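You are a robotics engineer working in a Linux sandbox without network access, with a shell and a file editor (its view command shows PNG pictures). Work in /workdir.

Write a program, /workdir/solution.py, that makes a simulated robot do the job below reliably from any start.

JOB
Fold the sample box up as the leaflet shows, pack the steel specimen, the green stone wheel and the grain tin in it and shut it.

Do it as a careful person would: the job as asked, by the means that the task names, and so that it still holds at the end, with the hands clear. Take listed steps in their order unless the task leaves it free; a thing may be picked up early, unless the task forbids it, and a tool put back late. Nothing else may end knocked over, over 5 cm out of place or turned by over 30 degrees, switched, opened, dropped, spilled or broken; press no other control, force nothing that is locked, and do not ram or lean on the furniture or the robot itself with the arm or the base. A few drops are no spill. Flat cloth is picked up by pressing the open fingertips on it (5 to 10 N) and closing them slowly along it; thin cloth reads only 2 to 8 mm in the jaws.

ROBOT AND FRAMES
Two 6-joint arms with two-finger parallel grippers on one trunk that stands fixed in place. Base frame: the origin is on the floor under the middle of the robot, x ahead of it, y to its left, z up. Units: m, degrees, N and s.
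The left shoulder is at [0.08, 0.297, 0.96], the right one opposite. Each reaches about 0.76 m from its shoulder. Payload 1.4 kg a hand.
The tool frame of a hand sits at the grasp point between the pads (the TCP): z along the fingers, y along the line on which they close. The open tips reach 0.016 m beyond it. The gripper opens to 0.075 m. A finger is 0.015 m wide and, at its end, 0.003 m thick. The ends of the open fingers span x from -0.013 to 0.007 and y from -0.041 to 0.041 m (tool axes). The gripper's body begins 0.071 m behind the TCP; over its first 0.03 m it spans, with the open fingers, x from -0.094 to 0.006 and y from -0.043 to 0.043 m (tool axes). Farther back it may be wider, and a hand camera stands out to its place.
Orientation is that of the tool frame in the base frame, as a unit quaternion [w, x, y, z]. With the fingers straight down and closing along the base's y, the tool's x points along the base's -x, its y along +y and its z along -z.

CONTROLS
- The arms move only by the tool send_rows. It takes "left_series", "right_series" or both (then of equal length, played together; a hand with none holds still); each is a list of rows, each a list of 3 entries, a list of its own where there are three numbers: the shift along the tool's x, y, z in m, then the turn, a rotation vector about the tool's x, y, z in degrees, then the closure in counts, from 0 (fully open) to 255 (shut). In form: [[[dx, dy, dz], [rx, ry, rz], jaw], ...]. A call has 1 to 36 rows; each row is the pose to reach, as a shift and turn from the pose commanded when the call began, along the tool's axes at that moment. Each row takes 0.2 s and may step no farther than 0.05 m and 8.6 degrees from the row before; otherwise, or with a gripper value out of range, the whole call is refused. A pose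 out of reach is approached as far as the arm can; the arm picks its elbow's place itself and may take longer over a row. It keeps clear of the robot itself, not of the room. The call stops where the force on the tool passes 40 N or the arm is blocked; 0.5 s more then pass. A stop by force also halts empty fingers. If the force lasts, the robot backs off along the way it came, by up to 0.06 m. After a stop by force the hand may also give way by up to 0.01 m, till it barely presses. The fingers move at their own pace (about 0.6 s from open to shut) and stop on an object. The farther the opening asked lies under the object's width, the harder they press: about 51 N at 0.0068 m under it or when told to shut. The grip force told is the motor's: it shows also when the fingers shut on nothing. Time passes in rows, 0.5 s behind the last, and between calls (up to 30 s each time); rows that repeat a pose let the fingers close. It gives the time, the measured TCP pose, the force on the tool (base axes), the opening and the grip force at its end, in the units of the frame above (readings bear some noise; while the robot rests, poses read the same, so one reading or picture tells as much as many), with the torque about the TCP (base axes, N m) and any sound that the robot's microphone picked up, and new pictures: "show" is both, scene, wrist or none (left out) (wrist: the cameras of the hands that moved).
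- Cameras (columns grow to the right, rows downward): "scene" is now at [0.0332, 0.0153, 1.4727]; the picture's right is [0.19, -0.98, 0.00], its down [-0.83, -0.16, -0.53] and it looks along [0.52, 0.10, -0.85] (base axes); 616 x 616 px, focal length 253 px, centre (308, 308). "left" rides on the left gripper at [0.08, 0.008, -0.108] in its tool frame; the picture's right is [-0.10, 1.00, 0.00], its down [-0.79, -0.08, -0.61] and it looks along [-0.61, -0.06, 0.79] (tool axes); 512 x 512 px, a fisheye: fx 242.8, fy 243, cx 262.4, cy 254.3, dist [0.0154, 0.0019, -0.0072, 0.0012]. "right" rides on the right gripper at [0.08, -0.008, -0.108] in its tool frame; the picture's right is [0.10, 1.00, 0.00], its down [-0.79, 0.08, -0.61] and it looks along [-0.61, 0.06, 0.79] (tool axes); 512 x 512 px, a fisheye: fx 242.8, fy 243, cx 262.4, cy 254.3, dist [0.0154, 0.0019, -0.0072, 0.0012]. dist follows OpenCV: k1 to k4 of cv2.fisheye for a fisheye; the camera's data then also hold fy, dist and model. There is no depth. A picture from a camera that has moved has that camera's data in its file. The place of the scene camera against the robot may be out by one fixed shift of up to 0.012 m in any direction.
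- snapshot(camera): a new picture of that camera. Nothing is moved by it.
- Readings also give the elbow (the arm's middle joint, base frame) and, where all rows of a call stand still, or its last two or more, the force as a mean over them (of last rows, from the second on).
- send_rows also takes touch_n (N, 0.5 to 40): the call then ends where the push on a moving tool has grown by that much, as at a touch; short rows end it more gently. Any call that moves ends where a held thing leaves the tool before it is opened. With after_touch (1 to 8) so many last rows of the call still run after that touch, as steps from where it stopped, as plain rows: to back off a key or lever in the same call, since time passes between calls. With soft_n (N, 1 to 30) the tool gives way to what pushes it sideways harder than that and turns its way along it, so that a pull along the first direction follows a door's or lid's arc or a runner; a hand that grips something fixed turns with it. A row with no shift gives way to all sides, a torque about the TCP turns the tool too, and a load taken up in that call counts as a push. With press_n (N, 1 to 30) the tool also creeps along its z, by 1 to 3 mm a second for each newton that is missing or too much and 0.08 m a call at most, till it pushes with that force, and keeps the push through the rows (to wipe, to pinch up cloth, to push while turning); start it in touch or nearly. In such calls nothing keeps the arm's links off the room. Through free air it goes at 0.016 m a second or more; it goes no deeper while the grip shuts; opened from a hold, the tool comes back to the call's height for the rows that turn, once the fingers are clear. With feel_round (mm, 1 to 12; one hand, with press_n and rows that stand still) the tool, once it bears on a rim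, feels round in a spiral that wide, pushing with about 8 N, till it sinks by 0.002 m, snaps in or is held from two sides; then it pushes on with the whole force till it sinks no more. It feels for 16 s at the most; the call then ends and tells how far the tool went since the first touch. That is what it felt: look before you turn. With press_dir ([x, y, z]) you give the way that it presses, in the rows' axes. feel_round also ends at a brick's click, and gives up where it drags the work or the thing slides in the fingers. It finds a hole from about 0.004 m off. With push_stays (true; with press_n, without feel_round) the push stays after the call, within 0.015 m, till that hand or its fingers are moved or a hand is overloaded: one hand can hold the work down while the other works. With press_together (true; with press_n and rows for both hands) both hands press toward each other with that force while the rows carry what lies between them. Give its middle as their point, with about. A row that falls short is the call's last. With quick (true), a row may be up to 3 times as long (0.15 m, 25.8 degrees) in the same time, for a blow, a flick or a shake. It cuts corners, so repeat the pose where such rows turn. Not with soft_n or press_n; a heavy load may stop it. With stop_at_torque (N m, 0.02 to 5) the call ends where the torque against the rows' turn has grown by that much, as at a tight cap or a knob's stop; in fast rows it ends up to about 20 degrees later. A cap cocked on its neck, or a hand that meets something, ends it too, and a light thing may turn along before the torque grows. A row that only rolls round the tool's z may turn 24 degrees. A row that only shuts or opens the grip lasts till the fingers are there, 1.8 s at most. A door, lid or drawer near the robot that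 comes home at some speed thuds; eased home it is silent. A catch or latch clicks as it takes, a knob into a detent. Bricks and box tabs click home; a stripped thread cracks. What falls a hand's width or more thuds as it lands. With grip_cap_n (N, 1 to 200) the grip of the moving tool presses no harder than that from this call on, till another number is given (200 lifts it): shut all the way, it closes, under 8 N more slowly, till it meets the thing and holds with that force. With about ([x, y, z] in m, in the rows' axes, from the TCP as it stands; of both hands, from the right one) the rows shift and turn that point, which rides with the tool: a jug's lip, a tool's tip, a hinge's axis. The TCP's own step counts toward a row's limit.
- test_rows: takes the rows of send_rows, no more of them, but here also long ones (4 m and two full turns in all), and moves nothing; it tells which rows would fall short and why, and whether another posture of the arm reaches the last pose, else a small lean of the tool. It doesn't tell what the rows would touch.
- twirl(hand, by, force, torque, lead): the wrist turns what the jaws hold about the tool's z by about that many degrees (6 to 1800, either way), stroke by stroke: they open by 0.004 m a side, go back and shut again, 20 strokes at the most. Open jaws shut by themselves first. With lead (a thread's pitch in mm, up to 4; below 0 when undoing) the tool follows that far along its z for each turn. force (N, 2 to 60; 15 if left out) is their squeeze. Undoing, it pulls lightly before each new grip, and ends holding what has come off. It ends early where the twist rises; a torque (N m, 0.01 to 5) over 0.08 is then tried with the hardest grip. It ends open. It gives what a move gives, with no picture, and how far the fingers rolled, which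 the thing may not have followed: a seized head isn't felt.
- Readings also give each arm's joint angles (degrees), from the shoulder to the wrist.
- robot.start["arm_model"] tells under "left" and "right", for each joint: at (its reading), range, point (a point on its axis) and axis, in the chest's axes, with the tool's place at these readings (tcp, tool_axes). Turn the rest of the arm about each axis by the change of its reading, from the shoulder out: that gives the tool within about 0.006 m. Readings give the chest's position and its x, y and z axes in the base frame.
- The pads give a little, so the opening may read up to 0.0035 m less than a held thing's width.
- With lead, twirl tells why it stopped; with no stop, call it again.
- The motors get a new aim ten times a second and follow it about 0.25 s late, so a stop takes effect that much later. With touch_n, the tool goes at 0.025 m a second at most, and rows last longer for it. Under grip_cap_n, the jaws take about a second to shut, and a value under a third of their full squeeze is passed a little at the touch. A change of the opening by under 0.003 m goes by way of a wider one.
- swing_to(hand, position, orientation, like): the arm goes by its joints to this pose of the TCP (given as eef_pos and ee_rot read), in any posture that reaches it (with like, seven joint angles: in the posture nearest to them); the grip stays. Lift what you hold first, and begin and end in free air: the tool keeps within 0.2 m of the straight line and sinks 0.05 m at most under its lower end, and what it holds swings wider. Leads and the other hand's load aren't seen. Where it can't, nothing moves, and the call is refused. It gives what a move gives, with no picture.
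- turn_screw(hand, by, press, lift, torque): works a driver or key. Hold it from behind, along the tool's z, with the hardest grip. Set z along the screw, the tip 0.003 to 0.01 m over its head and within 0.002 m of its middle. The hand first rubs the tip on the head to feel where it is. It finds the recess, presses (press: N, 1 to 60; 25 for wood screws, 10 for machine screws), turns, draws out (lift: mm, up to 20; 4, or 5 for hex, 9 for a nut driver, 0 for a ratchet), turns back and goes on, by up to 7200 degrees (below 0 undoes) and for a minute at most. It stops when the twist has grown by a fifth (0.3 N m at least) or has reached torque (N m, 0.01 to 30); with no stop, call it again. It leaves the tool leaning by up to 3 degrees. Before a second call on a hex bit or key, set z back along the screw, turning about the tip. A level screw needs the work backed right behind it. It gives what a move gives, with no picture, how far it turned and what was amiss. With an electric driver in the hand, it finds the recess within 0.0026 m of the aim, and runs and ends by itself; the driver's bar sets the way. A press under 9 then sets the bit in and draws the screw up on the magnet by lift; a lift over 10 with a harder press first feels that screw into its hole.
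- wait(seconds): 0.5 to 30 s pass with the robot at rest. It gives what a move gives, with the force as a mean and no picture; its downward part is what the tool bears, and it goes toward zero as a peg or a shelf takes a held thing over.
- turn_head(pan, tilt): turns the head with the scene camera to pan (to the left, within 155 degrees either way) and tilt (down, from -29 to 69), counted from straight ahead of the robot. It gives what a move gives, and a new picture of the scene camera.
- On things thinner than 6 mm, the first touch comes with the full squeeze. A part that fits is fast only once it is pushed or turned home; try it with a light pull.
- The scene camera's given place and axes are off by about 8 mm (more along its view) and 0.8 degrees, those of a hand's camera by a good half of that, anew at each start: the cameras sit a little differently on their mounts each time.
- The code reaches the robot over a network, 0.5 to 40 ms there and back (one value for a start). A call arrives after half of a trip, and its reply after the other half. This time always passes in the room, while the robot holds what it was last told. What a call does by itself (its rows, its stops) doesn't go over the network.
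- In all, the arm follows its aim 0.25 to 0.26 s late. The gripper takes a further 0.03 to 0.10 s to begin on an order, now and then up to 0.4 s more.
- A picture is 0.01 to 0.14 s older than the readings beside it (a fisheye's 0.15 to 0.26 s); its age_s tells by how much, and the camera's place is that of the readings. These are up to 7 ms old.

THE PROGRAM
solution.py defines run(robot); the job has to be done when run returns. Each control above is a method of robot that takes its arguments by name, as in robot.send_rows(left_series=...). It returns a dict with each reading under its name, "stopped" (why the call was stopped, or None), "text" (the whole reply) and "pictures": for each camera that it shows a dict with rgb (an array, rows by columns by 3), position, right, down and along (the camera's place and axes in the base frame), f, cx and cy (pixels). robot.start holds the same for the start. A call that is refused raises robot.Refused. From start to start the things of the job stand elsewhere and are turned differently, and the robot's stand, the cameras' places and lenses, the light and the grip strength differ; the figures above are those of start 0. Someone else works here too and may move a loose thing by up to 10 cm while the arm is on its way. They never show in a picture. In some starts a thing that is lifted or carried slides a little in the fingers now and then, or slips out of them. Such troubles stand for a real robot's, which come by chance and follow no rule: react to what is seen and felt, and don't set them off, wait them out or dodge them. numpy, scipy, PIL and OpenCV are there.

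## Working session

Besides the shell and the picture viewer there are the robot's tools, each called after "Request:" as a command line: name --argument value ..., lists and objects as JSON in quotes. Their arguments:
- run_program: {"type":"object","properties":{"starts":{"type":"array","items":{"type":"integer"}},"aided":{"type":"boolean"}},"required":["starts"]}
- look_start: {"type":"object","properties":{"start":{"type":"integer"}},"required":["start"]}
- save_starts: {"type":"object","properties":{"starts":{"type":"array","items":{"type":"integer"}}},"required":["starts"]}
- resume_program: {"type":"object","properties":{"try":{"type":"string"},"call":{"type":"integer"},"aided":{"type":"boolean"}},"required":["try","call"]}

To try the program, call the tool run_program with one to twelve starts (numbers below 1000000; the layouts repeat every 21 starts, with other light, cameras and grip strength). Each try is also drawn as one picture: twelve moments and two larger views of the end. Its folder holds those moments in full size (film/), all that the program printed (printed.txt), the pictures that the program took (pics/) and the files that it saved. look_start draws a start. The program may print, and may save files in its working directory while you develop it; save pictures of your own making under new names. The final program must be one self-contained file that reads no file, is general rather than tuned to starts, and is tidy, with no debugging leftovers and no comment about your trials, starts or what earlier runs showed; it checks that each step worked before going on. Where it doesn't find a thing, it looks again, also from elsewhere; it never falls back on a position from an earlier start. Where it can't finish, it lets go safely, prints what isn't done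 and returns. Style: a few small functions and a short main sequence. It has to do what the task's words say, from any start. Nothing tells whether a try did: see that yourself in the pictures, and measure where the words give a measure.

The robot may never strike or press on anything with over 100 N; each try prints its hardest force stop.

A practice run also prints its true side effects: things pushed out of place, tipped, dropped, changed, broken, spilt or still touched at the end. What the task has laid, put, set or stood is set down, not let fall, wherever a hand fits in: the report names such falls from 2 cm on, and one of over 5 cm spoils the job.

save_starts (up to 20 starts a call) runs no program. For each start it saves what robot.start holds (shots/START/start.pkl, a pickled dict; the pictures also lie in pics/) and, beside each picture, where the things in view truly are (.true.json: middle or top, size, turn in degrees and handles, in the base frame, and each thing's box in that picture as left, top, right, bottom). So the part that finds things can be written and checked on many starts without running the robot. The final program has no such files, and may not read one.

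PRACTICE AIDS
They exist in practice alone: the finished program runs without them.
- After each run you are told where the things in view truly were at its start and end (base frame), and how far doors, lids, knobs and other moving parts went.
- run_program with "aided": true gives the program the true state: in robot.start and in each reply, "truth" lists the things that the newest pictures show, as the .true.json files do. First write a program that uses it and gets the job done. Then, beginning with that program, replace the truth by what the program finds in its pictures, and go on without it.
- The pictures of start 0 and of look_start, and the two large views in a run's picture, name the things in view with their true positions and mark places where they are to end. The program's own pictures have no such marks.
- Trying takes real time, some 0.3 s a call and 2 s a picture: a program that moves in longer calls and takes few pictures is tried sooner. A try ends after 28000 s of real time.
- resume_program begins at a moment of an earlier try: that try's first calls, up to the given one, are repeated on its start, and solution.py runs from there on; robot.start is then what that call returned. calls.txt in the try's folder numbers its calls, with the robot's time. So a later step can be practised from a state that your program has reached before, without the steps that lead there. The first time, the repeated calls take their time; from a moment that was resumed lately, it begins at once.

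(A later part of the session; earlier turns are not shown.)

```bash
cd /workdir/w; cat src/b_rig.py src/c_see.py
```

```text
# ---------------------------------------------------------------- the robot

class Rig:
    """Moves the hands through poses, in the real world or in its mirror image."""

    def __init__(self, robot):
        self.robot, self.reply = robot, robot.start
        self.glass, self.real = np.eye(4), {FRONT: FRONT, BACK: BACK}
        self.errors = {hand: np.zeros(6) for hand in OTHER}     # true joint angles less their readings
        self.sent = {hand: self.reading(hand) for hand in OTHER}
        self.jaw = {hand: SPAN for hand in OTHER}

    def mirror(self):
        self.glass, self.real = np.diag([1.0, -1, 1, 1]), OTHER
        self.sent = {hand: self.glass @ self.sent[OTHER[hand]] @ self.glass for hand in OTHER}
        self.jaw = {hand: self.jaw[OTHER[hand]] for hand in OTHER}

    def read(self, hand, what):
        return self.reply[f"{self.real[hand]}_{what}"]

    def reading(self, hand):
        w, x, y, z = self.read(hand, "ee_rot")
        T = twist(self.read(hand, "eef_pos"), Rotation.from_quat([x, y, z, w]).as_rotvec())
        return self.glass @ T @ self.glass

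    def pose(self, hand):
        return bent(hand, self.reading(hand), self.errors[hand])

    def aim(self, hand):
        return bent(hand, self.sent[hand], self.errors[hand])

    def force(self, hand):
        return self.glass[:3, :3] @ self.read(hand, "ft_force")

    def move(self, paths, jaws=None, step=0.03, turn=7.0, rest=0):
        """Takes the hands through their lists of poses, in step with each other. A hand's entry
        in jaws is one opening for the whole way, or one for each pose."""
        rows = {hand: [(self.sent[hand], self.jaw[hand])] for hand in paths}
        goals = [zip(bent(hand, np.array(poses), -self.errors[hand]),
                     np.broadcast_to((jaws or {}).get(hand, self.jaw[hand]), len(poses)))
                 for hand, poses in paths.items()]
        for goal in zip(*goals):
            legs = [(rows[hand][-1][0], B, jaw) for hand, (B, jaw) in zip(paths, goal)]
            count = int(max(max(norm(place(A) - place(B)) / step, np.degrees(norm(turn_of(inv(A) @ B))) / turn)
                            for A, B, _ in legs) - 1e-6) + 1
            for hand, (A, B, jaw) in zip(paths, legs):
                rows[hand] += [(between(A, B, (i + 1) / count), jaw) for i in range(count)]
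        rows = {hand: found[1:] + found[-1:] * rest for hand, found in rows.items()}
        for i in range(0, len(next(iter(rows.values()))), 36):
            self.send({hand: found[i:i + 36] for hand, found in rows.items()})

    def send(self, rows):
        series = {}
        for hand, found in rows.items():
            steps = [(self.glass @ inv(self.sent[hand]) @ T @ self.glass, jaw) for T, jaw in found]
            series[self.real[hand] + "_series"] = [
                [place(D).tolist(), np.degrees(turn_of(D)).tolist(), int(round(255 * (1 - jaw / SPAN)))]
                for D, jaw in steps]
        self.reply = self.robot.send_rows(**series)
        fault = self.reply["stopped"] or next((v for k, v in self.reply.items() if "out of reach" in k), None)
        for hand, found in rows.items():
            self.sent[hand], self.jaw[hand] = self.reading(hand) if fault else found[-1][0], found[-1][1]
        if fault:
            log([l for l in self.reply['text'].splitlines() if 'row' in l or 'command' in l])
            raise Trouble(fault)

    def go(self, hand, *poses, jaw=None, **pace):
        self.move({hand: poses}, None if jaw is None else {hand: jaw}, **pace)

    def arch(self, hand, goal, count=6):
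        """Poses on the way to a goal by way of the joints, nowhere lower than the straight line."""
        start, end = joints(hand, self.aim(hand))[0], joints(hand, goal)[0]
        s = np.linspace(0, 1, count + 1)[1:-1]
        way = links(hand, start + s[:, None] * (end - start))[-1]
        floor = self.aim(hand)[2, 3] * (1 - s) + goal[2, 3] * s
        way[:, 2, 3] = np.maximum(way[:, 2, 3], floor)
        return [*way, goal]

    def travel(self, goals, jaws=None, rest=0):
        self.move({hand: self.arch(hand, goal) for hand, goal in goals.items()}, jaws, step=0.045, turn=8.4, rest=rest)

    def wait(self, seconds):
        self.reply = self.robot.wait(seconds=seconds)

    def picture(self, camera):
        name = self.real.get(camera, camera)
        shot = dict(self.robot.snapshot(camera=name)["pictures"][name])
        for key in ("position", "right", "down", "along"):
            shot[key] = self.glass[:3, :3] @ shot[key]
        return shot


# ---------------------------------------------------------------- pictures

class View:
    """A picture, with the pose of its camera (x right, y down, z along the view)."""

    def __init__(self, shot):
        self.shot, self.pose = shot, np.eye(4)
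        self.pose[:3] = np.c_[shot["right"], shot["down"], shot["along"], shot["position"]]
        self.rgb = cv2.GaussianBlur(shot["rgb"].astype(np.float32), (0, 0), 0.7)
        r, g, b = np.moveaxis(self.rgb, -1, 0) + 4
        self.card = np.clip(np.minimum(((r - b) / (r + b) - 0.06) / 0.08, (r / g - 0.95) / 0.08), 0, 1)
        self.card *= np.clip((r - 40) / 20, 0, 1)
        self.clear = (1 - self.card) * np.clip((g - 45) / 20, 0, 1)
        self.shade = np.log(r)

    def project(self, points):
        """Pixels of points that are given in the camera's frame."""
        s = self.shot
        radius = np.hypot(points[..., 0], points[..., 1]) + 1e-9
        angle = np.arctan2(radius, points[..., 2])
        if s.get("model") == "fisheye":
            spread = angle * np.polyval([*s["dist"][::-1], 1], np.minimum(angle, 1.4) ** 2)
        else:
            spread = np.tan(np.minimum(angle, 1.4))
        return points[..., :2] * (spread / radius)[..., None] * (s["f"], s.get("fy", s["f"])) + (s["cx"], s["cy"])

    def sample(self, image, pixels):
        return cv2.remap(image, pixels.astype(np.float32), None, cv2.INTER_LINEAR)


def outline_points(spacing=0.005):
    """Points along the outline of every panel: its number, place, outward normal, and whether on a hinge."""
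    found = []
    for number, name in enumerate(PANELS):
        ring = np.array([(u, v, 0) for u, v in SHEET[name][3]]) / 1000
        for a, b in zip(ring, np.roll(ring, -1, 0)):
            count = int(norm(b - a) / spacing + 0.3)
            found += [(number, a + (b - a) * (i + 0.5) / count, np.cross(b - a, Z) / norm(b - a)) for i in range(count)]
    return [np.array(column) for column in zip(*found)]


def first_hit(frames, points):
    """For rays from the origin through points: at what multiple of the point they first meet a panel."""
    nearest = np.full(len(points), np.inf)
    for name, F in zip(PANELS, frames):
        along = place(F) @ F[:3, 2] / (points @ F[:3, 2] + 1e-12)
        local = (points * along[:, None] - place(F)) @ F[:3, :2] * 1000
        ring = np.array(SHEET[name][3], float)
        sides, to_point = np.roll(ring, -1, 0) - ring, local[:, None] - ring
        inside = (sides[:, 0] * to_point[..., 1] >= sides[:, 1] * to_point[..., 0]).all(1)
        nearest = np.where(inside & (along > 0), np.minimum(nearest, along), nearest)
    return nearest


RIM_PANEL, RIM_POINT, RIM_NORMAL = outline_points()


def visible_edges(view, frames, hands):
    """The outline points that can be seen, for panel frames and the hands' balls in the camera's
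    frame: their panels, places on these, pixels, normals in the picture, and which lie against card."""
    F = frames[RIM_PANEL]
    middle, out, face = (F[:, :3, :3] @ RIM_POINT[..., None])[..., 0] + place(F), \
        (F[:, :3, :3] @ RIM_NORMAL[..., None])[..., 0], F[:, :3, 2]
    across = np.cross(np.cross(out, face), middle)
    across *= np.sign((across * out).sum(1))[:, None] / norm(across, axis=1)[:, None]
    lip = np.sign((across * face).sum(1))[:, None] * CARD / 2
    points, reach = middle + lip * face, norm(middle, axis=1)
    pixels = view.project(points)
    tangent = view.project(points + 1e-4 * np.cross(out, face)) - pixels
    normal = tangent[:, ::-1] * (1, -1) / (norm(tangent, axis=1)[:, None] + 1e-12)
    normal *= np.sign((normal * (view.project(points + 1e-4 * across) - pixels)).sum(1))[:, None]
    beyond = np.minimum(*(first_hit(frames, points + across * (k * reach[:, None])) for k in (0.006, 0.02)))
    centres, radii = hands
    ahead = np.clip(points @ centres.T / reach[:, None] ** 2, 0, 1)
    seen = (norm(ahead[..., None] * points[:, None] - centres, axis=-1) > radii).all(1)
    seen &= (first_hit(frames, middle) > 1 - 0.004 / reach) & (beyond > 1 + 0.008 / reach)
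    seen &= (points[:, 2] > 0.42 * reach) & (abs(pixels - len(view.rgb) / 2) < len(view.rgb) / 2 - 6).all(1)
    return RIM_PANEL[seen], (RIM_POINT + lip * Z)[seen], pixels[seen], normal[seen], np.isfinite(beyond[seen])


def edge_profiles(view, pixels, normal, on_card, steps):
    """How much the picture looks like the expected edge, at steps along the normals."""
    line = pixels[:, None] + steps[:, None] * normal[:, None]
    def at(image, *offsets):
        return np.mean([view.sample(image, line + offset * normal[:, None]) for offset in offsets], 0)
    inner = at(view.card, -1, -2.5)
    outer = inner * (1 - at(view.card, 1, 2)) * np.clip(2 * at(view.clear, 2.5, 4.5), 0, 1)
    step = np.clip((abs(at(view.shade, 1) - at(view.shade, -1)) - 0.03) / 0.12, 0, 1)
    profiles = np.where(on_card[:, None], 0.6 * step * inner * at(view.card, 3, 5), outer)
    return profiles ** 2


def fit(view, scene, mean, covariance, hands):
    """Adjusts parameters so that the model's edges meet the picture's. scene(parameters) gives the
    panels' frames in the camera's frame. Returns them, their covariance, and the share of each
    panel's edges that was found."""
    rng, state, prior = np.random.default_rng(0), mean.copy(), inv(covariance)
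    for reach, starts in ((48, 40), (14, 8), (6, 1), (4, 1)):
        frames = scene(state)
        panels, points, pixels, normal, on_card = visible_edges(view, frames, hands)
        if len(points) < 12:
            return mean, covariance, np.zeros((2, len(PANELS)))
        nudged = scene(state + 1e-5 * np.eye(len(state)))[:, panels]
        moved = view.project((nudged[..., :3, :3] @ points[..., None])[..., 0] + place(nudged))
        J = ((moved - pixels) * normal).sum(-1).T / 1e-5
        steps = np.arange(-reach, reach + 0.1, 1.0 if reach > 10 else 0.5)
        profiles = edge_profiles(view, pixels, normal, on_card, steps)
        guesses = rng.multivariate_normal(0 * mean, covariance * (reach / 48) ** 2, starts)
        guesses[0] = 0
        for width in np.geomspace(reach / 3, 1.2, 8):
            near = profiles * np.exp(-0.5 * ((steps - (guesses @ J.T)[..., None]) / width) ** 2)
            mass = near.sum(-1) * (steps[1] - steps[0])
            weight = mass / (mass + 0.4) / (3 + width) ** 2
            target = near @ steps / (near.sum(-1) + 1e-9)
            information = prior + J.T * weight[:, None] @ J
            guesses = np.linalg.solve(information, ((weight * target) @ J + prior @ (mean - state))[..., None])[..., 0]
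        off = state + guesses - mean
        best = np.argmax((mass / (mass + 0.4)).sum(1) - ((off @ prior) * off).sum(1))
        state = state + guesses[best]
    inner, outer = (pixels + (J @ guesses[best] + offset)[:, None] * normal for offset in (-3, 3))
    found = mass[best] > 0.2
    missed = (view.sample(view.clear, inner[None])[0] > 0.5) | (~on_card & (view.sample(view.card, outer[None])[0] > 0.5))
    return state, inv(information[best]), [np.bincount(panels, which, len(PANELS)) for which in (found, missed & ~found)]


def apex(view, guess):
    """Pixel of the dark fingertip near a guess."""
    patch = cv2.resize(cv2.getRectSubPix(view.rgb.max(-1), (61, 61), tuple(map(float, guess))), None, fx=4, fy=4)
    dark = (patch <= np.percentile(patch, (3, 55)).mean()).astype(np.uint8)
    _, labels, stats, _ = cv2.connectedComponentsWithStats(cv2.morphologyEx(dark, cv2.MORPH_OPEN, np.ones((7, 7))))
    rows, columns = np.nonzero(labels == 1 + np.argmax(np.r_[stats[1:, 4], 0]))
    return guess + (np.array([columns[rows < rows[0] + 8].mean(), rows[0]]) - 121.5) / 4 if len(rows) else guess + 99


def mount_error(view, tool):
    """How far a hand camera sits off its given place, told by the open fingertips; None if unclear."""
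    tips = apply(inv(view.pose) @ tool, [(0.005, -0.04, TIP), (0.005, 0.04, TIP)])
    seen = np.array([apex(view, guess) for guess in view.project(tips)])
    found = least_squares(lambda error: (view.project(tips - error / 1000) - seen).ravel(), np.zeros(3))
    return found.x / 1000 if abs(found.fun).max() < 1.2 and norm(found.x) < 20 else None


class Tracker:
    """Keeps the box's pose and folds, and the errors of the arms, up to date from the hand cameras."""

    def __init__(self, rig, box):
        self.rig, self.box, self.folds = rig, box, dict.fromkeys(CREASES, 0.0)
        self.errors = np.zeros((2, 6))
        self.mounts = {hand: [] for hand in OTHER}
        self.doubt = np.diag(np.r_[[2.5] * 12, 0.012, 0.012, 1e-4, 1e-3, 1e-3, 0.04] ** 2)

    def loosen(self, slide, yaw, lift=0.0, tilt=0.0):
        """Allows for the box having moved by about so much."""
        spread = np.r_[slide, slide, lift, np.radians([tilt, tilt, yaw])]
        self.doubt[12:, 12:] += np.diag(spread ** 2)

    def lies_at(self, box, slide=0.005, yaw=2):
        """Notes that the box lies on the table at about this pose."""
        self.box = shift(z=TABLE) @ planar(box)
        self.doubt[14:17] = self.doubt[:, 14:17] = 0
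        self.loosen(slide, yaw, 0.0007, 0.2)

    def camera(self, hand, view):
        """Pose of a hand's camera in its tool frame."""
        error = np.median(self.mounts[hand], 0) if self.mounts[hand] else np.zeros(3)
        return inv(self.rig.reading(hand)) @ view.pose @ shift(*error)

    def look(self, hand, loose=None):
        """Takes a picture with a hand and fits the model to it; loose tells by about how many degrees
        creases may be off. Returns the share of each panel's edges found, or None if the fit fails."""
        rig, view, arm = self.rig, View(self.rig.picture(hand)), list(OTHER).index(hand)
        error = mount_error(view, rig.reading(hand)) if rig.read(hand, "width") > SPAN - 0.001 else None
        if error is not None:
            self.mounts[hand].append(error)
        mount, q = self.camera(hand, view), joints(hand, rig.reading(hand))[0]
        folds = np.array([self.folds[name] for name in CREASES])

        def camera(p):
            return links(hand, q + p[..., 6 * arm:6 * arm + 6] + p[..., 18:24])[-1] @ mount

        def scene(p):
            box = self.box @ twist(p[..., 12:15], p[..., 15:18])
            return (inv(camera(p)) @ box)[..., None, :, :] @ all_panels(dict(zip(CREASES, p[..., 24:].T)))

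        mean = np.r_[self.errors.ravel(), np.zeros(12), folds]
        spread = [0.3] * 6 + [(loose or {}).get(name, 2.0 if self.folds[name] else 0.2) for name in CREASES]
        own, other = (balls(h, rig.pose(h), rig.read(h, "width")) for h in (hand, OTHER[hand]))
        hands = (apply(inv(rig.pose(hand) @ mount), np.r_[own[0][:12], own[0][15:25], other[0]]),
                 np.r_[own[1][:12], own[1][15:25], other[1]])
        p, covariance, (found, missed) = fit(view, scene, mean, block_diag(self.doubt, np.diag(spread) ** 2), hands)
        self.debug(hand, view, scene, mean, p, hands, found, missed)
        if found.sum() < 25 or found.sum() < 2.5 * missed.sum():
            return None
        self.errors, self.doubt = p[:12].reshape(2, 6), covariance[:18, :18]
        rig.errors = dict(zip(OTHER, self.errors))
        rig.errors[hand] = rig.errors[hand] + p[18:24]
        self.box = self.box @ twist(p[12:15], p[15:18])
        self.folds = {name: angle if self.folds[name] or name in (loose or {}) else 0.0
                      for name, angle in zip(CREASES, p[24:])}
        return dict(zip(PANELS, found / (found + missed + 2)))
```

```bash
cd /workdir/w; cat src/d_job.py
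```

```text
# ---------------------------------------------------------------- where to work

class Room:
    def __init__(self, edge, leaflet, end):
        self.edge, self.leaflet, self.end = edge, leaflet, end

    def to_leaflet(self, points):
        height = points[..., 2] - TABLE
        return np.where(height > 0.32, 1.0, self.leaflet + 0.3 * height - points[..., 0])


PARKED = {FRONT: finger(0.30, -0.40, 0.95, camera=180), BACK: finger(0.30, 0.40, 0.95, camera=180)}
ENOUGH = 22
CORNER = (0.007, -SPAN / 2, TIP)     # of the front hand's trailing finger


class Job(Tracker):
    def __init__(self, rig, room, box):
        super().__init__(rig, box)
        self.room = room
        self.handle = None        # pose of the front hand in the box frame while it holds the box

    def lookouts(self, hand, count):
        """Unlike poses from which a hand's camera sees much of the flat blank."""
        rng, n = np.random.default_rng(0), 2500
        middle = place(self.box, (0, 0.06, 0))
        poses = finger(*rng.uniform((0.25, middle[1] - 0.3, 0.82, 0, 0, 0),
                                    (0.5, middle[1] + 0.3, 0.9, 50, 360, 360), (n, 6)).T)
        rim = apply(inv(poses @ shift(0.08, 0, -0.108) @ spin("y", -25)), apply(self.box, corners({})))
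        good = ((rim[..., 2] > 0.7 * norm(rim, axis=-1)) & (norm(rim, axis=-1) < 0.4)).mean(-1)
        good[slack(hand, poses, self.room, SPAN, PARKED[OTHER[hand]]) < 25] = 0
        poses = poses[np.argsort(-good)[:120]]
        q = joints(hand, poses)[0] * (1, 1, 1, 1, 1, 0.5)
        chosen = [0]
        while len(chosen) < count:
            chosen.append(np.argmax(norm(q[:, None] - q[chosen], axis=-1).min(1)))
        return poses[sorted(chosen, key=lambda i: q[i, 5])]

    def calibrate(self, hand):
        """Learns the errors of an arm's joints from views of the blank."""
        fits = 0
        for pose in self.lookouts(hand, 5):
            self.rig.travel({hand: pose}, {hand: SPAN}, rest=1)
            fits += self.look(hand) is not None
        self.rig.travel({hand: PARKED[hand]})
        if fits < 2:
            raise Trouble("the blank could not be measured")

    def station(self, poses, near=None, openings=None):
        """A pose for the box on the table from which the hands can take pairs of poses
        (front hand, back hand; box frame), and not far from where it is."""
        near = self.box if near is None else near
        x, y, yaw = (g.ravel() for g in np.meshgrid(
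            np.arange(0.26, 0.5, 0.015), np.arange(-0.28, 0.22, 0.03), np.arange(-35, 50, 7.0)))
        boxes = on_table(*(np.r_[g, now] for g, now in ((x, near[0, 3]), (y, near[1, 3]), (yaw, yaw_of(near)))))
        rim = apply(boxes, corners(self.folds))
        score = 1000 * np.min([self.room.to_leaflet(rim).min(-1), self.room.end - rim[..., 1].max(-1) + 0.03,
                               place(boxes, (0, 0.04, 0))[:, 0] - self.room.edge - 0.02], 0)
        for front, back, *rest in poses:
            solid = not rest or rest[0]
            live = score > 0
            A = None if front is None else boxes[live] @ front
            for hand, T, other in ((FRONT, A, None), (BACK, None if back is None else boxes[live] @ back, A)):
                if T is not None:
                    score[live] = np.minimum(score[live], slack(hand, T, self.room, other=other if solid else None,
                                                                solid=solid))
        cost = 40 * norm(place(boxes) - place(near), axis=-1) + 0.1 * abs(yaw_of(boxes) - yaw_of(near))
        best = np.argmax(np.minimum(score, ENOUGH) - cost)
        log("station", place(boxes[best])[:2], yaw_of(boxes[best]).round(), "slack", score[best].round())
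        if score[best] <= 0:
            raise Trouble("no room to work on the box")
        return boxes[best]

    # ------------------------------------------------------------ holding the box

    def off_box(self, T, opening=0.0):
        """How many millimetres the wedge of a hand's fingers keeps from the box's raised edges."""
        rim = apply(all_panels(self.folds)[RIM_PANEL], RIM_POINT[:, None])[:, 0]
        x, y, z = np.moveaxis(apply(inv(T) @ self.box, rim[rim[:, 2] > 0.012]), -1, 0)
        up = TIP - z
        faces = [x - 0.007, -up, (-x - 0.013 - 0.85 * up) / 1.31, (abs(y) - opening / 2 - 0.003 - 0.32 * up) / 1.05]
        return 1000 * (np.max(faces, 0).min(-1, initial=1) - CARD / 2)

    def hold_pose(self, x, y, z, busy):
        """A way for the back hand's shut fingers to press on a point of the box, clear of the front hand."""
        lean, toward, camera = (g.ravel() for g in np.meshgrid((0, 10, 20, 30, 38), range(0, 360, 30), range(0, 360, 30)))
        ways = self.box @ finger(x, y, z, lean, toward, camera)
        score = np.min([slack(BACK, shift(z=up) @ ways, self.room, other=self.box @ T)
                        for T in busy for up in (0, 0.06)]
                       + [self.off_box(ways) + 12, slack(BACK, pushing(BACK, ways, -14 * Z), None, solid=False) + 8], 0)
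        best = np.argmax(np.minimum(score, 35) - 0.1 * lean - 0.02 * abs(joints(BACK, ways)[0][:, 5]))
        log("hold", lean[best], toward[best], camera[best], "slack", score[best].round())
        return ways[best]

    def press(self, hand, T, force, tip=(0, 0, TIP)):
        """Command for a pose and a force that are given in the box frame."""
        return pushing(hand, self.box @ T, self.box[:3, :3] @ force, tip)

    def holding(self, box, force=7):
        """Command of the front hand that keeps the box down on the table at a pose."""
        return pushing(FRONT, box @ self.handle, -force * Z)

    def carry(self, goal, back=None, end=None):
        """Slides the box to a goal, its front a little off the table."""
        way = [shift(z=0.01) @ between(self.box, goal, s) @ self.handle for s in np.linspace(0, 1, 4)]
        paths = {FRONT: [*way, self.holding(goal) if end is None else end]}
        if back is not None:
            paths[BACK] = self.rig.arch(BACK, back, 5)
        self.rig.move(paths, step=0.035, turn=8)
        self.follow()

    def follow(self):
        self.lies_at(self.rig.pose(FRONT) @ inv(self.handle))

    def look_held(self, loose):
        """Looks at the box that the front hand holds on the table, and learns how it is held."""
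        found = self.look(BACK, loose)
        if found:
            self.handle = planar(inv(self.box) @ self.rig.pose(FRONT) @ inv(self.handle)) @ self.handle
        return found

    def blade(self, y, z, lean, push=0.0, lift=0.0, cock=0.0):
        """The front hand's trailing finger at a point; cocked, one corner is both lowest and foremost."""
        T = shift(-0.005, y, z) @ spin("z", -15 * cock) @ spin("y", -8 * cock) @ finger(0, 0, 0, lean)
        return self.press(FRONT, T @ shift(-CORNER[0], -CORNER[1]), (0, push, lift), CORNER)

    def lift_edge(self, angles, push=5.0):
        """Presses a corner of the finger against the inner wall's cut edge and takes that through some angles."""
        rig, blade, edge, tip = self.rig, self.blade, -0.171, CORNER

        def raised(angle):
            c, s, spring = np.cos(np.radians(angle)), np.sin(np.radians(angle)), min(1.2, angle / 10)
            return blade(edge + 0.091 * (1 - c), floor + 0.091 * s, 12, push * c + spring * s, spring * c - push * s, 1)

        rig.go(FRONT, blade(edge - 0.01, 0.012, 12, cock=1), blade(edge - 0.009, 0, 12, 0, -3, 1), step=0.02)
        floor = place(inv(self.box) @ rig.pose(FRONT), CORNER)[2]
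        rig.go(FRONT, blade(edge, floor, 12, 3, -3.5, 1), blade(edge, floor, 12, push + 1.5, -3.5, 1), step=0.008)
        self.note("push", FRONT, tip)
        rig.go(FRONT, *map(raised, angles), step=0.012)
        self.note("top", FRONT, tip)
        last = min(angles[-1], 14)
        rig.go(FRONT, *map(raised, np.linspace(angles[-1], last, 4)), blade(edge - 0.015, 0.0016 * last, 12, cock=1), step=0.012)
        self.note("off", FRONT, tip)

    def bend_up(self):
        """A small lift leaves the inner wall just off the table, so that the finger catches it for a big one."""
        self.lift_edge([6])
        self.lift_edge([6, 12, 18, 24, 30, 36])
        self.rig.go(FRONT, self.blade(-0.196, 0.025, 50), rest=1)
        self.loosen(0.003, 1)
        self.look(FRONT, {"front wall": 4, "wall top": 2, "inner wall": 2})
        return panel("far tab", self.folds)[2, 3] > 0.009

    def take_handle(self):
        """Gets a finger under the flat inner wall, and pinches it."""
        rig, blade, edge, tip = self.rig, self.blade, -0.171, CORNER
        hold = self.hold_pose(0, 0.05, CARD, [finger(0, -0.06, 0.04, 15), finger(0, -0.12, 0.03, 55)])
        rig.travel({BACK: shift(z=0.05) @ hold, FRONT: blade(edge - 0.025, 0.05, 12, cock=1)}, {BACK: 0, FRONT: SPAN})
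        rig.go(BACK, hold, pushing(BACK, hold, -14 * Z), step=0.02)
        self.loosen(0.002, 0.5)
        self.look(FRONT)
        if not any(self.bend_up() for _ in range(5)):
            raise Trouble("the inner wall does not come up")
        rig.go(FRONT, blade(edge - 0.012, 0.01, 50), blade(edge - 0.01, 0.002, 50, 0, -1.5), step=0.01)
        floor = place(inv(self.box) @ rig.pose(FRONT), CORNER)[2]
        self.note("down", FRONT, tip)
        rig.go(FRONT, blade(edge - 0.008, floor + 0.001, 50), blade(edge + 0.018, floor + 0.002, 54, 0.5), step=0.007)
        self.note("under", FRONT, tip)
        self.folds.update({"front wall": 1, "wall top": 8, "inner wall": 26})
        self.handle = panel("inner wall", self.folds) @ pinch(-0.012, 0.018, -8, 1)
        rig.go(FRONT, self.box @ shift(z=-0.002) @ self.handle @ shift(y=SPAN / 2 - 0.003), step=0.012)
        self.note("in", FRONT, tip)
        rig.go(FRONT, self.box @ self.handle, jaw=0, step=0.013, rest=1)
        rig.go(FRONT, self.holding(self.box, 15), rest=1)
        self.note("press", FRONT)
        rig.go(FRONT, self.holding(self.box), rest=1)
        self.note("pinch", FRONT)
        if rig.read(FRONT, "width") < 0.001:
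            raise Trouble("the inner wall is not in the fingers")
        self.handle = planar(inv(self.box) @ rig.pose(FRONT) @ inv(self.handle)) @ self.handle
        rig.go(BACK, hold, shift(z=0.08) @ hold)
        self.note("free", FRONT)

    # ------------------------------------------------------------ folding

    def at(self, name, grip, angle=None):
        """Pose of a hand that grips a panel which is folded to an angle, in the box frame."""
        return panel(name, self.folds if angle is None else {**self.folds, name: angle}) @ grip

    def scoop(self, name, grip, first, deeper=0.0):
        """Open jaws round a panel, turned so that their closing folds it to a first angle."""
        T, tips = self.at(name, grip, first), (0, 0, TIP)
        return shift(*(place(self.at(name, shift(y=-deeper) @ grip), tips) - place(T, tips))) @ T

    def check_pinch(self, hand, name):
        self.note("pinch", hand)
        if self.rig.read(hand, "width") < 0.001:
            raise Trouble(f"the {name} is not in the fingers")

    def crease(self, name, grip, utmost, loose=()):
        """Turns a pinched panel far over, holds it there so that it stays up, and lets it go."""
        rig, rest_angle = self.rig, 85
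        def way(start, end, count):
            return [self.box @ self.at(name, grip, angle) for angle in np.linspace(start, end, count + 1)[1:]]
        rig.go(BACK, *(shift(z=-0.004) @ T for T in way(self.folds[name], utmost, 6)), turn=8)
        self.note("stop", BACK)
        rig.wait(5)
        self.note("held", BACK)
        rig.go(BACK, *way(utmost, rest_angle, 4), turn=8)
        self.folds[name] = rest_angle
        rig.go(BACK, rig.aim(BACK), rig.aim(BACK), rig.aim(BACK) @ shift(z=-0.05), jaw=0.025)
        self.note("free", BACK)
        self.follow()
        self.folds.update(loose)
        self.look_held(dict.fromkeys([name, *loose], 9))

    def raise_panel(self, name, grip, lift, hang, sag):
        """Lifts the box so that the back hand can pinch a panel that lies flat, and folds that up.
        While the front hand is lifted by one transform, the box hangs at another, its creases sagging."""
        rig, first, flat = self.rig, 56, dict(self.folds)
        end_poses = [(self.handle, self.at(name, grip, a), a <= 140) for a in (90, 120, 140, 152)]
        end_poses += [(None, self.at(name, grip, 85) @ shift(z=-0.05))]
        self.folds.update(sag)
        scoop = self.scoop(name, grip, first, 0.013)
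        far_off = hang @ scoop @ shift(z=-0.05)
        begin = self.station([(lift @ self.handle, T) for T in (far_off, hang @ scoop, hang @ self.at(name, grip, first))])
        end = self.station(end_poses, begin)
        rig.travel({BACK: shift(z=0.06) @ begin @ far_off}, {BACK: 0.07})
        self.carry(begin, begin @ far_off, begin @ lift @ self.handle)
        self.box = begin @ hang
        self.loosen(0.005, 2, 0.006, 2)
        self.look(BACK, dict.fromkeys(sag, 3))
        scoop = self.box @ self.scoop(name, grip, first, 0.013)
        rig.go(BACK, scoop @ shift(z=-0.04), scoop, step=0.02)
        self.note("gape", BACK)
        rig.go(BACK, self.box @ self.at(name, grip, first), jaw=0, step=0.007, rest=1)
        self.check_pinch(BACK, name)
        hung, goal = self.box, end @ planar(inv(begin @ hang) @ self.box)
        self.folds = flat
        shares = (0.33, 0.67, 1)
        rig.move({FRONT: [*(between(begin @ lift, end, s) @ self.handle for s in shares[:-1]), self.holding(end)],
                  BACK: [between(hung, goal, s) @ self.at(name, grip, first + (75 - first) * s) for s in shares]})
        self.lies_at(goal)
        self.note("down", BACK)
        self.folds[name] = 75

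    def fold_side(self, name):
        s = 1 if name.startswith("far") else -1
        lift = shift(y=0.29) @ spin("x", -10) @ shift(y=-0.29)
        sag = {"back wall": 4, "lid": 4, "front wall": 10, "wall top": 5, "inner wall": 17}
        grip = pinch(0.022 * s, 0.03, 26 * s, -s)
        self.raise_panel(name, grip, lift, shift(z=0.04) @ spin("x", -13), sag)
        self.crease(name, grip, 152, {name.replace("side", end + " ear"): -10 for end in ("front", "back")})

    def set_inner_crease(self):
        """Bends the inner wall far up and back again. Its spring then keeps the front wall down, under the ears."""
        def turned(degrees):
            hinge = FLAT["inner wall"]
            return self.box @ hinge @ spin("x", degrees) @ inv(hinge) @ self.handle
        rig = self.rig
        rig.travel({BACK: shift(y=0.1, z=0.05) @ rig.aim(BACK)})
        rig.go(FRONT, *(pushing(FRONT, turned(a), -14 * Z) for a in (0, 20, 40, 60, 80)), turn=8)
        self.note("bent", FRONT)
        rig.wait(2)
        rig.go(FRONT, *(pushing(FRONT, turned(a), -8 * Z) for a in (60, 40, 20, 0)), turn=8)
        self.note("back", FRONT)
        self.folds.update({"front wall": -4, "wall top": -8, "inner wall": 46})

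    def fold_ear(self, name):
        rig = self.rig
        up = 1 if name in ("far front ear", "near back ear") else -1
        slant, first = {"far front ear": (90, 30), "near front ear": (96, 10),
                        "far back ear": (85, 10), "near back ear": (85, 10)}[name]
        grip = pinch(up * -0.002, 0.033, up * slant, 1 if "front" in name else -1)
        above = self.scoop(name, grip, first) @ shift(z=-0.04)
        goal = self.station([(self.handle, self.at(name, grip, a)) for a in (first, 50, 100, 143)]
                            + [(self.handle, T) for T in (above, self.at(name, grip, 85) @ shift(z=-0.04))])
        rig.go(BACK, shift(z=0.02) @ rig.aim(BACK))
        self.carry(goal, shift(z=0.015) @ goal @ above)
        rig.go(BACK, goal @ above, jaw=0.045)
        self.look_held({name: 6, SHEET[name][0]: 3})
        rig.go(BACK, self.box @ self.scoop(name, grip, first), step=0.02)
        self.note("gape", BACK)
        rig.go(BACK, self.box @ self.at(name, grip, first), jaw=0, step=0.008, rest=2)
        self.check_pinch(BACK, name)
        rig.go(BACK, *(shift(z=0.008) @ self.box @ self.at(name, grip, a) for a in (first, 40)), turn=5)
        self.note("over", BACK)
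        self.folds[name] = 40
        self.crease(name, grip, 143)

    def wall(self, angles):
        """Frame of the inner wall for angles of the three front creases."""
        return panel("inner wall", dict(zip(("front wall", "wall top", "inner wall"), angles)))

    def raise_front(self):
        """While the back hand presses on the base, the front hand stands the front wall up."""
        rig = self.rig
        grip = inv(self.wall((0, -2, 38))) @ self.handle
        up = [(0, 0, 38), (20, 0, 38), (38, 0, 38), (56, 0, 36)]
        busy = [self.wall(a) @ grip for a in up[3:]] + [finger(0, y, z) for y, z in ((-0.06, 0.03),)] + [finger(0, y, z, 54) for y, z in ((-0.115, 0.065), (-0.05, 0.06))]
        goal = self.station([(T, finger(0, 0.025, CARD, 30, -40, 210)) for T in busy] + [(self.handle, finger(0, 0.04, -0.02, 45, -40, 210), False)])
        rig.go(BACK, shift(z=0.02) @ rig.aim(BACK))
        before, self.box = self.box, goal
        hold = self.hold_pose(0, 0.025, CARD, busy)
        self.box = before
        self.carry(goal, shift(z=0.07) @ hold)
        self.look_held({})
        hold = self.box @ inv(goal) @ hold
        rig.go(BACK, shift(z=0.06) @ hold, jaw=0)
        rig.go(BACK, hold, pushing(BACK, hold, -14 * Z), step=0.02)
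        self.hold = hold
        self.note("hold", BACK)
        def lifted(angles, force):
            return self.press(FRONT, self.wall(angles) @ grip, force * panel("front wall", {"front wall": angles[0]})[:3, 2])
        for a, f in zip(up, (0, 2.2, 2.8, 3.4)):
            rig.go(FRONT, lifted(a, f), turn=8)
            self.note("up", FRONT)
        rig.wait(3)
        rig.go(FRONT, lifted((44, 0, 37), 1.5), lifted((31, 0, 46), 0))
        self.note("back", FRONT)
        rig.go(FRONT, rig.aim(FRONT), rig.aim(FRONT), rig.aim(FRONT) @ shift(z=-0.045), jaw=0.025)
        self.note("free", FRONT)
        self.folds.update({"front wall": 30, "wall top": 0.1, "inner wall": 50})

    def roll_over(self):
        rig = self.rig
        def jaws(angle, lean, opening, force, below=0.0):
            """The lower fingertip on the outside of the front wall."""
            tip, W = (0, -opening / 2, TIP), panel("front wall", {"front wall": angle})
            T = finger(*place(W, (0, 0.03, -CARD / 2 - below)), lean) @ shift(y=opening / 2)
            return self.press(FRONT, T, force[0] * W[:3, 2] - force[1] * Z, tip)
        rig.go(FRONT, shift(z=0.03) @ jaws(30, 54, SPAN, (0, 0), 0.01) @ shift(z=-0.05), jaw=SPAN)
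        rig.go(FRONT, jaws(30, 54, SPAN, (0, 0), 0.01) @ shift(z=-0.045), rest=1)
        self.loosen(0.002, 1)
        self.look(FRONT, {"front wall": 5, "wall top": 2, "inner wall": 9})
        F = self.folds["front wall"]
        rig.go(FRONT, jaws(F, 54, SPAN, (0, 0), 0.01) @ shift(z=-0.03), jaws(F, 54, SPAN, (0, 0), 0.01), step=0.015)
        self.note("start", FRONT, (0, -SPAN / 2, TIP))
        for a, lean, f in ((F + 8, 54, 2), (55, 58, 4), (72, 66, 5), (90, 74, 6.5)):
            rig.go(FRONT, jaws(a, lean, SPAN, (f, 0)), step=0.012)
            self.note("push", FRONT, (0, -SPAN / 2, TIP))
        for lean, opening, force in ((74, 0.049, (6.5, 0)), (56, 0.045, (5.5, 2)), (40, 0.040, (4.5, 4)), (20, 0.033, (4, 5)), (3, 0.022, (3.5, 4)), (0, 0, (2, 2))):
            rig.go(FRONT, jaws(90, lean, max(opening, 0.01), force), jaw=opening, step=0.012, turn=5, rest=1)
            self.note("roll", FRONT, (0, -opening / 2, TIP))
        rig.wait(1)
        rig.picture(FRONT)
        rig.go(FRONT, self.box @ finger(0, -0.068, 0.028))
        self.note("slack", FRONT)
        rig.go(FRONT, self.box @ finger(0, -0.068, 0.028), jaw=0.03, rest=2)
        self.note("open", FRONT)
```

```bash
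cd /workdir/w; cat src/z_dev.py src/y_main.py mk.sh o.sh mock2.py; ls x
```

```text
# ---------------------------------------------------------------- development only
import pickle, glob, os, builtins, traceback, copy
np.set_printoptions(suppress=True, precision=3, linewidth=200)
_out = open('out.txt', 'w')
def log(*a): builtins.print(*a, file=_out, flush=True)
TRUTH = {}; SEEN = {}
SHORT = {'far side':'S','near side':'s','far front ear':'Ef','near front ear':'ef','far back ear':'Eb','near back ear':'eb','front wall':'F','wall top':'T','inner wall':'I','back wall':'B','lid':'lid','flap':'flap','far wing':'W','near wing':'w'}
class Spy:
    def __init__(s, robot): s._r = robot; s.start = robot.start; s.Refused = robot.Refused; s.n = 0; s.absorb(robot.start)
    def absorb(s, r):
        for t in r.get('truth', []) or []: TRUTH[t['name']] = t
        for k, v in r.items():
            if 'sound' in k or 'heard' in k: log('   SOUND', k, v)
    def __getattr__(s, name):
        def f(**k):
            r = getattr(s._r, name)(**k); s.n += 1; s.absorb(r); return r
        return f
def true_box(rig):
    t = TRUTH['sample box']; return rig.glass @ on_table(t['centre'][0], t['centre'][1], t['yaw']) @ rig.glass @ (spin('z', 180) if rig.glass[1, 1] < 0 else np.eye(4))
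def true_folds(rig):
    far, near = ('right', 'left') if rig.glass[1, 1] > 0 else ('left', 'right')
    names = {n: 'sample box ' + n.replace('far', far).replace('near', near).replace('wing', 'lid wing').replace('flap', 'lid flap') for n in SHORT}
    return {n: TRUTH[k]['now'] for n, k in names.items() if k in TRUTH}
LAST = {}
def truth_text(self):
    if 'sample box' not in TRUTH: return ''
    t = TRUTH['sample box']; D = inv(self.box) @ self.__dict__.get('bias', np.eye(4)) @ true_box(self.rig)
    s = " box(%d %d) y%d z%d t%s " % (*(place(D)[:2] * 1000).round(), round(yaw_of(D)), round((t['centre'][2] - 0.741) * 1000), t['tilt'])
    for n, a in true_folds(self.rig).items():
        if abs(a - LAST.get(n, 0)) > 0.8 + 0.02 * abs(a): s += f"{SHORT[n]}={a:.0f} "; LAST[n] = a
    return s
def note(self, tag, hand, tip=(0, 0, TIP)):
    rig = self.rig
    log(f"{tag:6s} t={rig.reply['t']:.0f} {hand[0]} (%d %d %.1f) F(%.1f %.1f %.1f) w={rig.read(hand, 'width') * 1000:.1f}" % (*(place(inv(self.box) @ rig.pose(hand), tip) * 1000).round(1), *(rig.force(hand) @ self.box[:3, :3])) + truth_text(self))
Job.note = note
def debug(self, hand, view, scene, mean, p, hands, found, missed):
    img = view.shot['rgb'].copy()
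    for q, cols in ((mean, ((255, 255, 0),) * 2), (p, ((255, 0, 0), (0, 0, 255)))):
        _, _, px, _, oc = visible_edges(view, scene(q), hands)
        for x, o in zip(px, oc): cv2.circle(img, (int(x[0] * 8 + .5), int(x[1] * 8 + .5)), 7, cols[int(o)], -1, cv2.LINE_AA, 3)
    tag = f"{self.rig.robot.n:03d}"
    cv2.imwrite(f"fit_{tag}.jpg", img[..., ::-1])
    pickle.dump(dict(shot=view.shot, hand=hand, job={k: v for k, v in self.__dict__.items() if k not in ('rig', 'room')}, rig={k: v for k, v in self.rig.__dict__.items() if k != 'robot'}, truth=TRUTH, loose=self.last_loose), open(f'look_{tag}.pkl', 'wb'))
    tf = true_folds(self.rig)
    self.said = f"look{tag} {hand[0]} {found.sum():.0f}/{missed.sum():.0f} d(%d %d %d|%.0f %.0f %.0f) " % (*(p[12:15] * 1000).round(), *np.degrees(p[15:18])) + ' '.join(f"{SHORT[n]}:{a:.0f}/{tf.get(n, np.nan):.0f}" for n, a in zip(CREASES, p[24:]) if n in (self.last_loose or {}) or abs(a - tf.get(n, a)) > 4)
Tracker.debug = debug
_look = Tracker.look
def dev_look(self, hand, loose=None, *a, **k):
    self.last_loose = loose
    if not getattr(self.rig.robot._r, 'real', True):
        if 'front wall' in (loose or {}) and not self.folds['front wall']: self.folds['front wall'] = 8
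        self.rig.picture(hand); return dict.fromkeys(PANELS, 1.0)
    r = _look(self, hand, loose, *a, **k)
    log(self.said + ('' if r is not None else ' FAILED') + truth_text(self))
    return r
Tracker.look = dev_look
def staged(robot, begin, stages):
    spy = Spy(robot); rig = Rig(spy); first = 0
    try:
        if robot.start['t'] > 0:
            for f in sorted(glob.glob('/workdir/runs/*/stage_*.pkl'), key=os.path.getmtime)[::-1]:
                c = pickle.load(open(f, 'rb'))
                if abs(c['t'] - robot.start['t']) < 0.06 and np.allclose(c['pos'], robot.start['left_eef_pos'], atol=0.001): break
            else: raise SystemExit('no checkpoint')
            first = [n for n, _ in stages].index(c['name']); spy.n = c['n']; rig.__dict__.update(c['rig']); TRUTH.update({**c['truth'], **TRUTH})
            job = Job(rig, Room.__new__(Room), None); job.room.__dict__.update(c['room']); job.__dict__.update(c['job'])
        else: job = begin(rig)
        for name, f in stages[first:]:
            if getattr(robot, 'real', True): rig.wait(0.5)
            pickle.dump(dict(name=name, n=spy.n, t=rig.reply['t'], pos=rig.reply['left_eef_pos'], truth=TRUTH, room=job.room.__dict__, rig={k: v for k, v in rig.__dict__.items() if k not in ('robot', 'reply')}, job={k: v for k, v in job.__dict__.items() if k not in ('rig', 'room')}), open(f'stage_{spy.n:03d}.pkl', 'wb'))
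            log(f'==== {name} (call {spy.n})'); f(job)
    except Trouble as e:
        log('TROUBLE', e, [l.split(', ', 1)[1] for l in traceback.format_exc().splitlines() if l.startswith('  File')][2:]); rig.picture('scene')
    except Exception:
        log(traceback.format_exc())
def begin(rig):
    t = TRUTH['sample box']
    if abs(t['yaw']) > 90: rig.mirror()
    box = true_box(rig); x = box[0, 3]
    rig.travel(PARKED)
    log('box', place(box), yaw_of(box))
    return Job(rig, Room(x - 0.2, x + 0.2, 0.44), box)
def calib(job):
    job.calibrate(FRONT); job.calibrate(BACK)
    job.bias = job.box @ inv(true_box(job.rig)); log('errors', job.errors.round(1).tolist(), [len(m) for m in job.mounts.values()])
STAGES = [('calib', calib), ('handle', lambda j: j.take_handle())]
STAGES += [(n, lambda j, n=n: j.fold_side(n)) for n in ('far side', 'near side')]
STAGES += [(n, lambda j, n=n: j.fold_ear(n)) for n in ('near back ear', 'far back ear')]
STAGES += [('set', lambda j: j.set_inner_crease())]
STAGES += [(n, lambda j, n=n: j.fold_ear(n)) for n in ('near front ear', 'far front ear')]
STAGES += [('end', lambda j: j.raise_front()), ('roll', lambda j: j.roll_over())]
STAGES += [('end2', lambda j: j.rig.picture('scene'))]
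def run(robot): staged(robot, begin, STAGES)
#!/bin/bash
cd /workdir/w/src; cat a_geo.py b_rig.py $(ls c_*.py 2>/dev/null) d_job.py z_dev.py y_main.py ${1:+../x/$1.py} > /workdir/solution.py
#!/bin/bash
for d in $(ls -d /workdir/runs/* | tail -${1:-1}); do echo "## $d"; cat $d/out.txt | cut -c1-${2:-200}; done
"""offline dry run: perfect arms"""
import sys,pickle,runpy,os,numpy as np
sys.path.insert(0,'/workdir/w')
from truth import truth
os.chdir('/tmp'); S=runpy.run_path('/workdir/solution.py'); globals().update({k:S[k] for k in 'twist Rotation slack Room norm place inv turn_of joints'.split()})
class Mock:
    real=False
    class Refused(Exception): pass
    def __init__(s,n):
        s.start=pickle.load(open(f'/workdir/shots/{n}/start.pkl','rb')); s.start['truth']=list(truth(n).values())
        q=lambda h:s.start[h+'_ee_rot']
        s.T={h:twist(s.start[h+'_eef_pos'],Rotation.from_quat(q(h)[1:]+q(h)[:1]).as_rotvec()) for h in ('left','right')}; s.w={h:0.075 for h in s.T}; s.t=0; s.n=0
    def reply(s):
        r=dict(s.start); r['t']=s.t; s.n+=1
        for h in s.T:
            q=Rotation.from_matrix(s.T[h][:3,:3]).as_quat(); r[h+'_eef_pos']=list(s.T[h][:3,3]); r[h+'_ee_rot']=[q[3],*q[:3]]; r[h+'_width']=max(s.w[h],0.0022)
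        return r
    def send_rows(s,left_series=None,right_series=None,**k):
        R={h:x for h,x in (('left',left_series),('right',right_series)) if x}; T0=dict(s.T); P={h:[] for h in s.T}
        n=len(next(iter(R.values()))); assert n<=36
        for i in range(n):
            for h in R:
                p,rv,j=R[h][i]; T=T0[h]@twist(p,np.radians(rv)); D=inv(s.T[h])@T; assert norm(place(D))<=0.05 and np.degrees(norm(turn_of(D)))<=8.6
                s.T[h]=T; s.w[h]=0.075*(1-j/255)
            for h in P: P[h].append(s.T[h])
        s.t+=0.2*n+0.5
        for h in R:
            T=np.array(P[h]); m=slack(h,T,None,s.w[h],solid=False); o=slack(h,T,None,s.w[h],other=np.array(P['left' if h=='right' else 'right']),solid=False)
            if m.min()<6: S['log']('  MOCK call',s.n+1,h,'slack',m.min().round(),'row',m.argmin(),'of',n,joints(h,T[m.argmin()])[0].round(),place(T[m.argmin()]))
            elif o.min()<6: S['log']('  MOCK call',s.n+1,h,'other',o.min().round(),'row',o.argmin(),'of',n)
        return s.reply()
    def wait(s,seconds): s.t+=seconds; return s.reply()
    def snapshot(s,camera): return s.reply()
m=Mock(int(sys.argv[1])); S['run'](m)
for l in open('/tmp/out.txt'):
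    if len(sys.argv)>2 or ' t=' not in l: print(l.rstrip()[:200])
print('mock time',round(m.t),'calls',m.n)
1.py
2.py
3.py
4.py
```

```bash
cd /workdir/w; ./o.sh 2; ls /workdir/runs/044_start18 /workdir/runs/044_start18/film /workdir/runs/044_start18/pics; tail -30 /workdir/runs/044_start18/calls.txt | cut -c1-220
```

```text
## /workdir/runs/043_start18
==== roll (call 146)
look149 r 274/21 d(-1 1 0|0 -0 0) F:31/30 T:2/-1 I:43/47 box(2 1) y-1 z0 t0 S=84 s=82 Ef=82 ef=82 Eb=83 eb=83 F=30 I=47 
start  t=260 r (0 -105 8.6) F(0.2 -1.2 0.8) w=74.9 box(2 1) y-1 z0 t0 
push   t=261 r (2 -95 20.2) F(-0.4 -0.1 -1.9) w=74.9 box(2 1) y-1 z0 t0 F=37 
push   t=262 r (2 -88 27.0) F(0.9 -2.7 -3.8) w=74.9 box(2 1) y-1 z0 t0 F=53 
push   t=263 r (3 -82 30.7) F(0.8 -4.7 -2.2) w=74.9 box(2 1) y-1 z0 t0 Ef=85 F=66 
push   t=264 r (3 -71 33.4) F(-0.1 -4.1 -1.5) w=74.9 box(2 1) y-1 z0 t0 Ef=89 ef=89 F=87 
roll   t=265 r (5 -79 30.0) F(-2.0 -12.3 4.6) w=47.5 box(6 13) y-1 z0 t0 Ef=82 ef=82 F=51 T=-6 I=103 
roll   t=267 r (4 -77 28.2) F(0.3 -7.3 5.4) w=42.9 box(6 14) y-1 z0 t0 Ef=89 ef=92 I=118 
roll   t=268 r (6 -65 33.4) F(-0.8 -3.1 3.6) w=42.3 box(6 14) y-1 z0 t0 S=89 s=89 Ef=106 ef=109 F=68 
roll   t=269 r (7 -51 41.9) F(0.0 -5.9 2.4) w=42.8 box(7 14) y-1 z4 t3 s=92 Ef=88 ef=119 F=79 B=3 
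roll   t=270 r (7 -40 45.0) F(-0.2 -3.1 -0.3) w=42.6 box(7 14) y0 z4 t3 
slack  t=273 r (7 -41 44.4) F(0.9 0.7 0.4) w=42.6 box(7 14) y0 z4 t3 T=-6 
open   t=274 r (7 -42 43.9) F(0.8 -0.7 -0.2) w=42.6 box(7 14) y0 z4 t3 
==== end2 (call 164)
## /workdir/runs/044_start18
==== roll (call 146)
look149 r 230/17 d(-1 0 0|0 -0 0) F:32/30 T:2/-1 I:39/47 box(2 2) y-1 z0 t0 S=84 s=82 Ef=82 ef=82 Eb=83 eb=83 F=30 I=47 
start  t=260 r (-1 -105 9.5) F(0.0 -1.1 0.6) w=74.9 box(2 2) y-1 z0 t0 
push   t=261 r (1 -94 20.7) F(-0.6 -0.2 -2.2) w=74.9 box(2 2) y-1 z0 t0 F=37 
push   t=262 r (2 -86 28.0) F(0.8 -1.8 -3.8) w=74.9 box(2 2) y-1 z0 t0 F=56 
push   t=263 r (2 -80 31.8) F(0.9 -3.9 -2.0) w=74.9 box(2 2) y-1 z0 t0 Ef=86 ef=85 F=69 
push   t=264 r (1 -69 34.2) F(0.5 -5.3 1.1) w=74.9 box(2 2) y-1 z0 t0 Ef=91 ef=91 F=91 
roll   t=265 r (1 -68 38.6) F(-0.5 -4.5 2.2) w=48.8 box(2 3) y0 z0 t0 
roll   t=266 r (2 -68 35.4) F(-0.4 -2.2 1.5) w=44.7 box(3 4) y0 z0 t0 I=56 
roll   t=268 r (2 -67 30.7) F(0.7 -1.6 1.5) w=39.8 box(3 4) y0 z0 t0 T=6 I=84 
roll   t=270 r (3 -67 32.6) F(0.2 -1.0 1.8) w=33.5 box(3 4) y0 z0 t0 T=8 I=106 
['stopped in row 4 (right hand): the held thing left the tool; the commanded pose is now the measured one']
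TROUBLE stopped in row 4 (right hand): the held thing left the tool; the commanded pose is now the measured one ['line 870, in roll_over', 'line 301, in go', 'line 283, in move', 'line 298, in send']
/workdir/runs/044_start18:
calls.txt
film
film.png
fit_149.jpg
look_149.pkl
out.txt
pics
printed.txt
solution.py
stage_146.pkl

/workdir/runs/044_start18/film:
00_253s.png
01_253s.png
02_266s.png
03_266s.png
04_266s.png
05_266s.png
06_271s.png
07_271s.png
08_271s.png
09_271s.png
10_271s.png
11_271s.png

/workdir/runs/044_start18/pics:
185_right.json
185_right.png
197_scene.json
197_scene.png
131 234.8 s send_rows
132 237.4 s send_rows
133 237.4 s snapshot
134 238.9 s send_rows
135 241.0 s send_rows
136 241.9 s send_rows
137 243.3 s send_rows
138 244.4 s send_rows
139 245.5 s send_rows
140 249.0 s wait
141 249.9 s send_rows
142 251.4 s send_rows
143 252.6 s send_rows
144 252.6 s snapshot
145 253.8 s wait
146 254.8 s wait
147 256.9 s send_rows
148 258.1 s send_rows
149 258.1 s snapshot
150 259.8 s send_rows
151 260.9 s send_rows
152 261.9 s send_rows
153 262.8 s send_rows
154 263.6 s send_rows
155 264.7 s send_rows
156 266.3 s send_rows
157 267.8 s send_rows
158 270.1 s send_rows
159 271.4 s send_rows
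160 271.4 s snapshot
```

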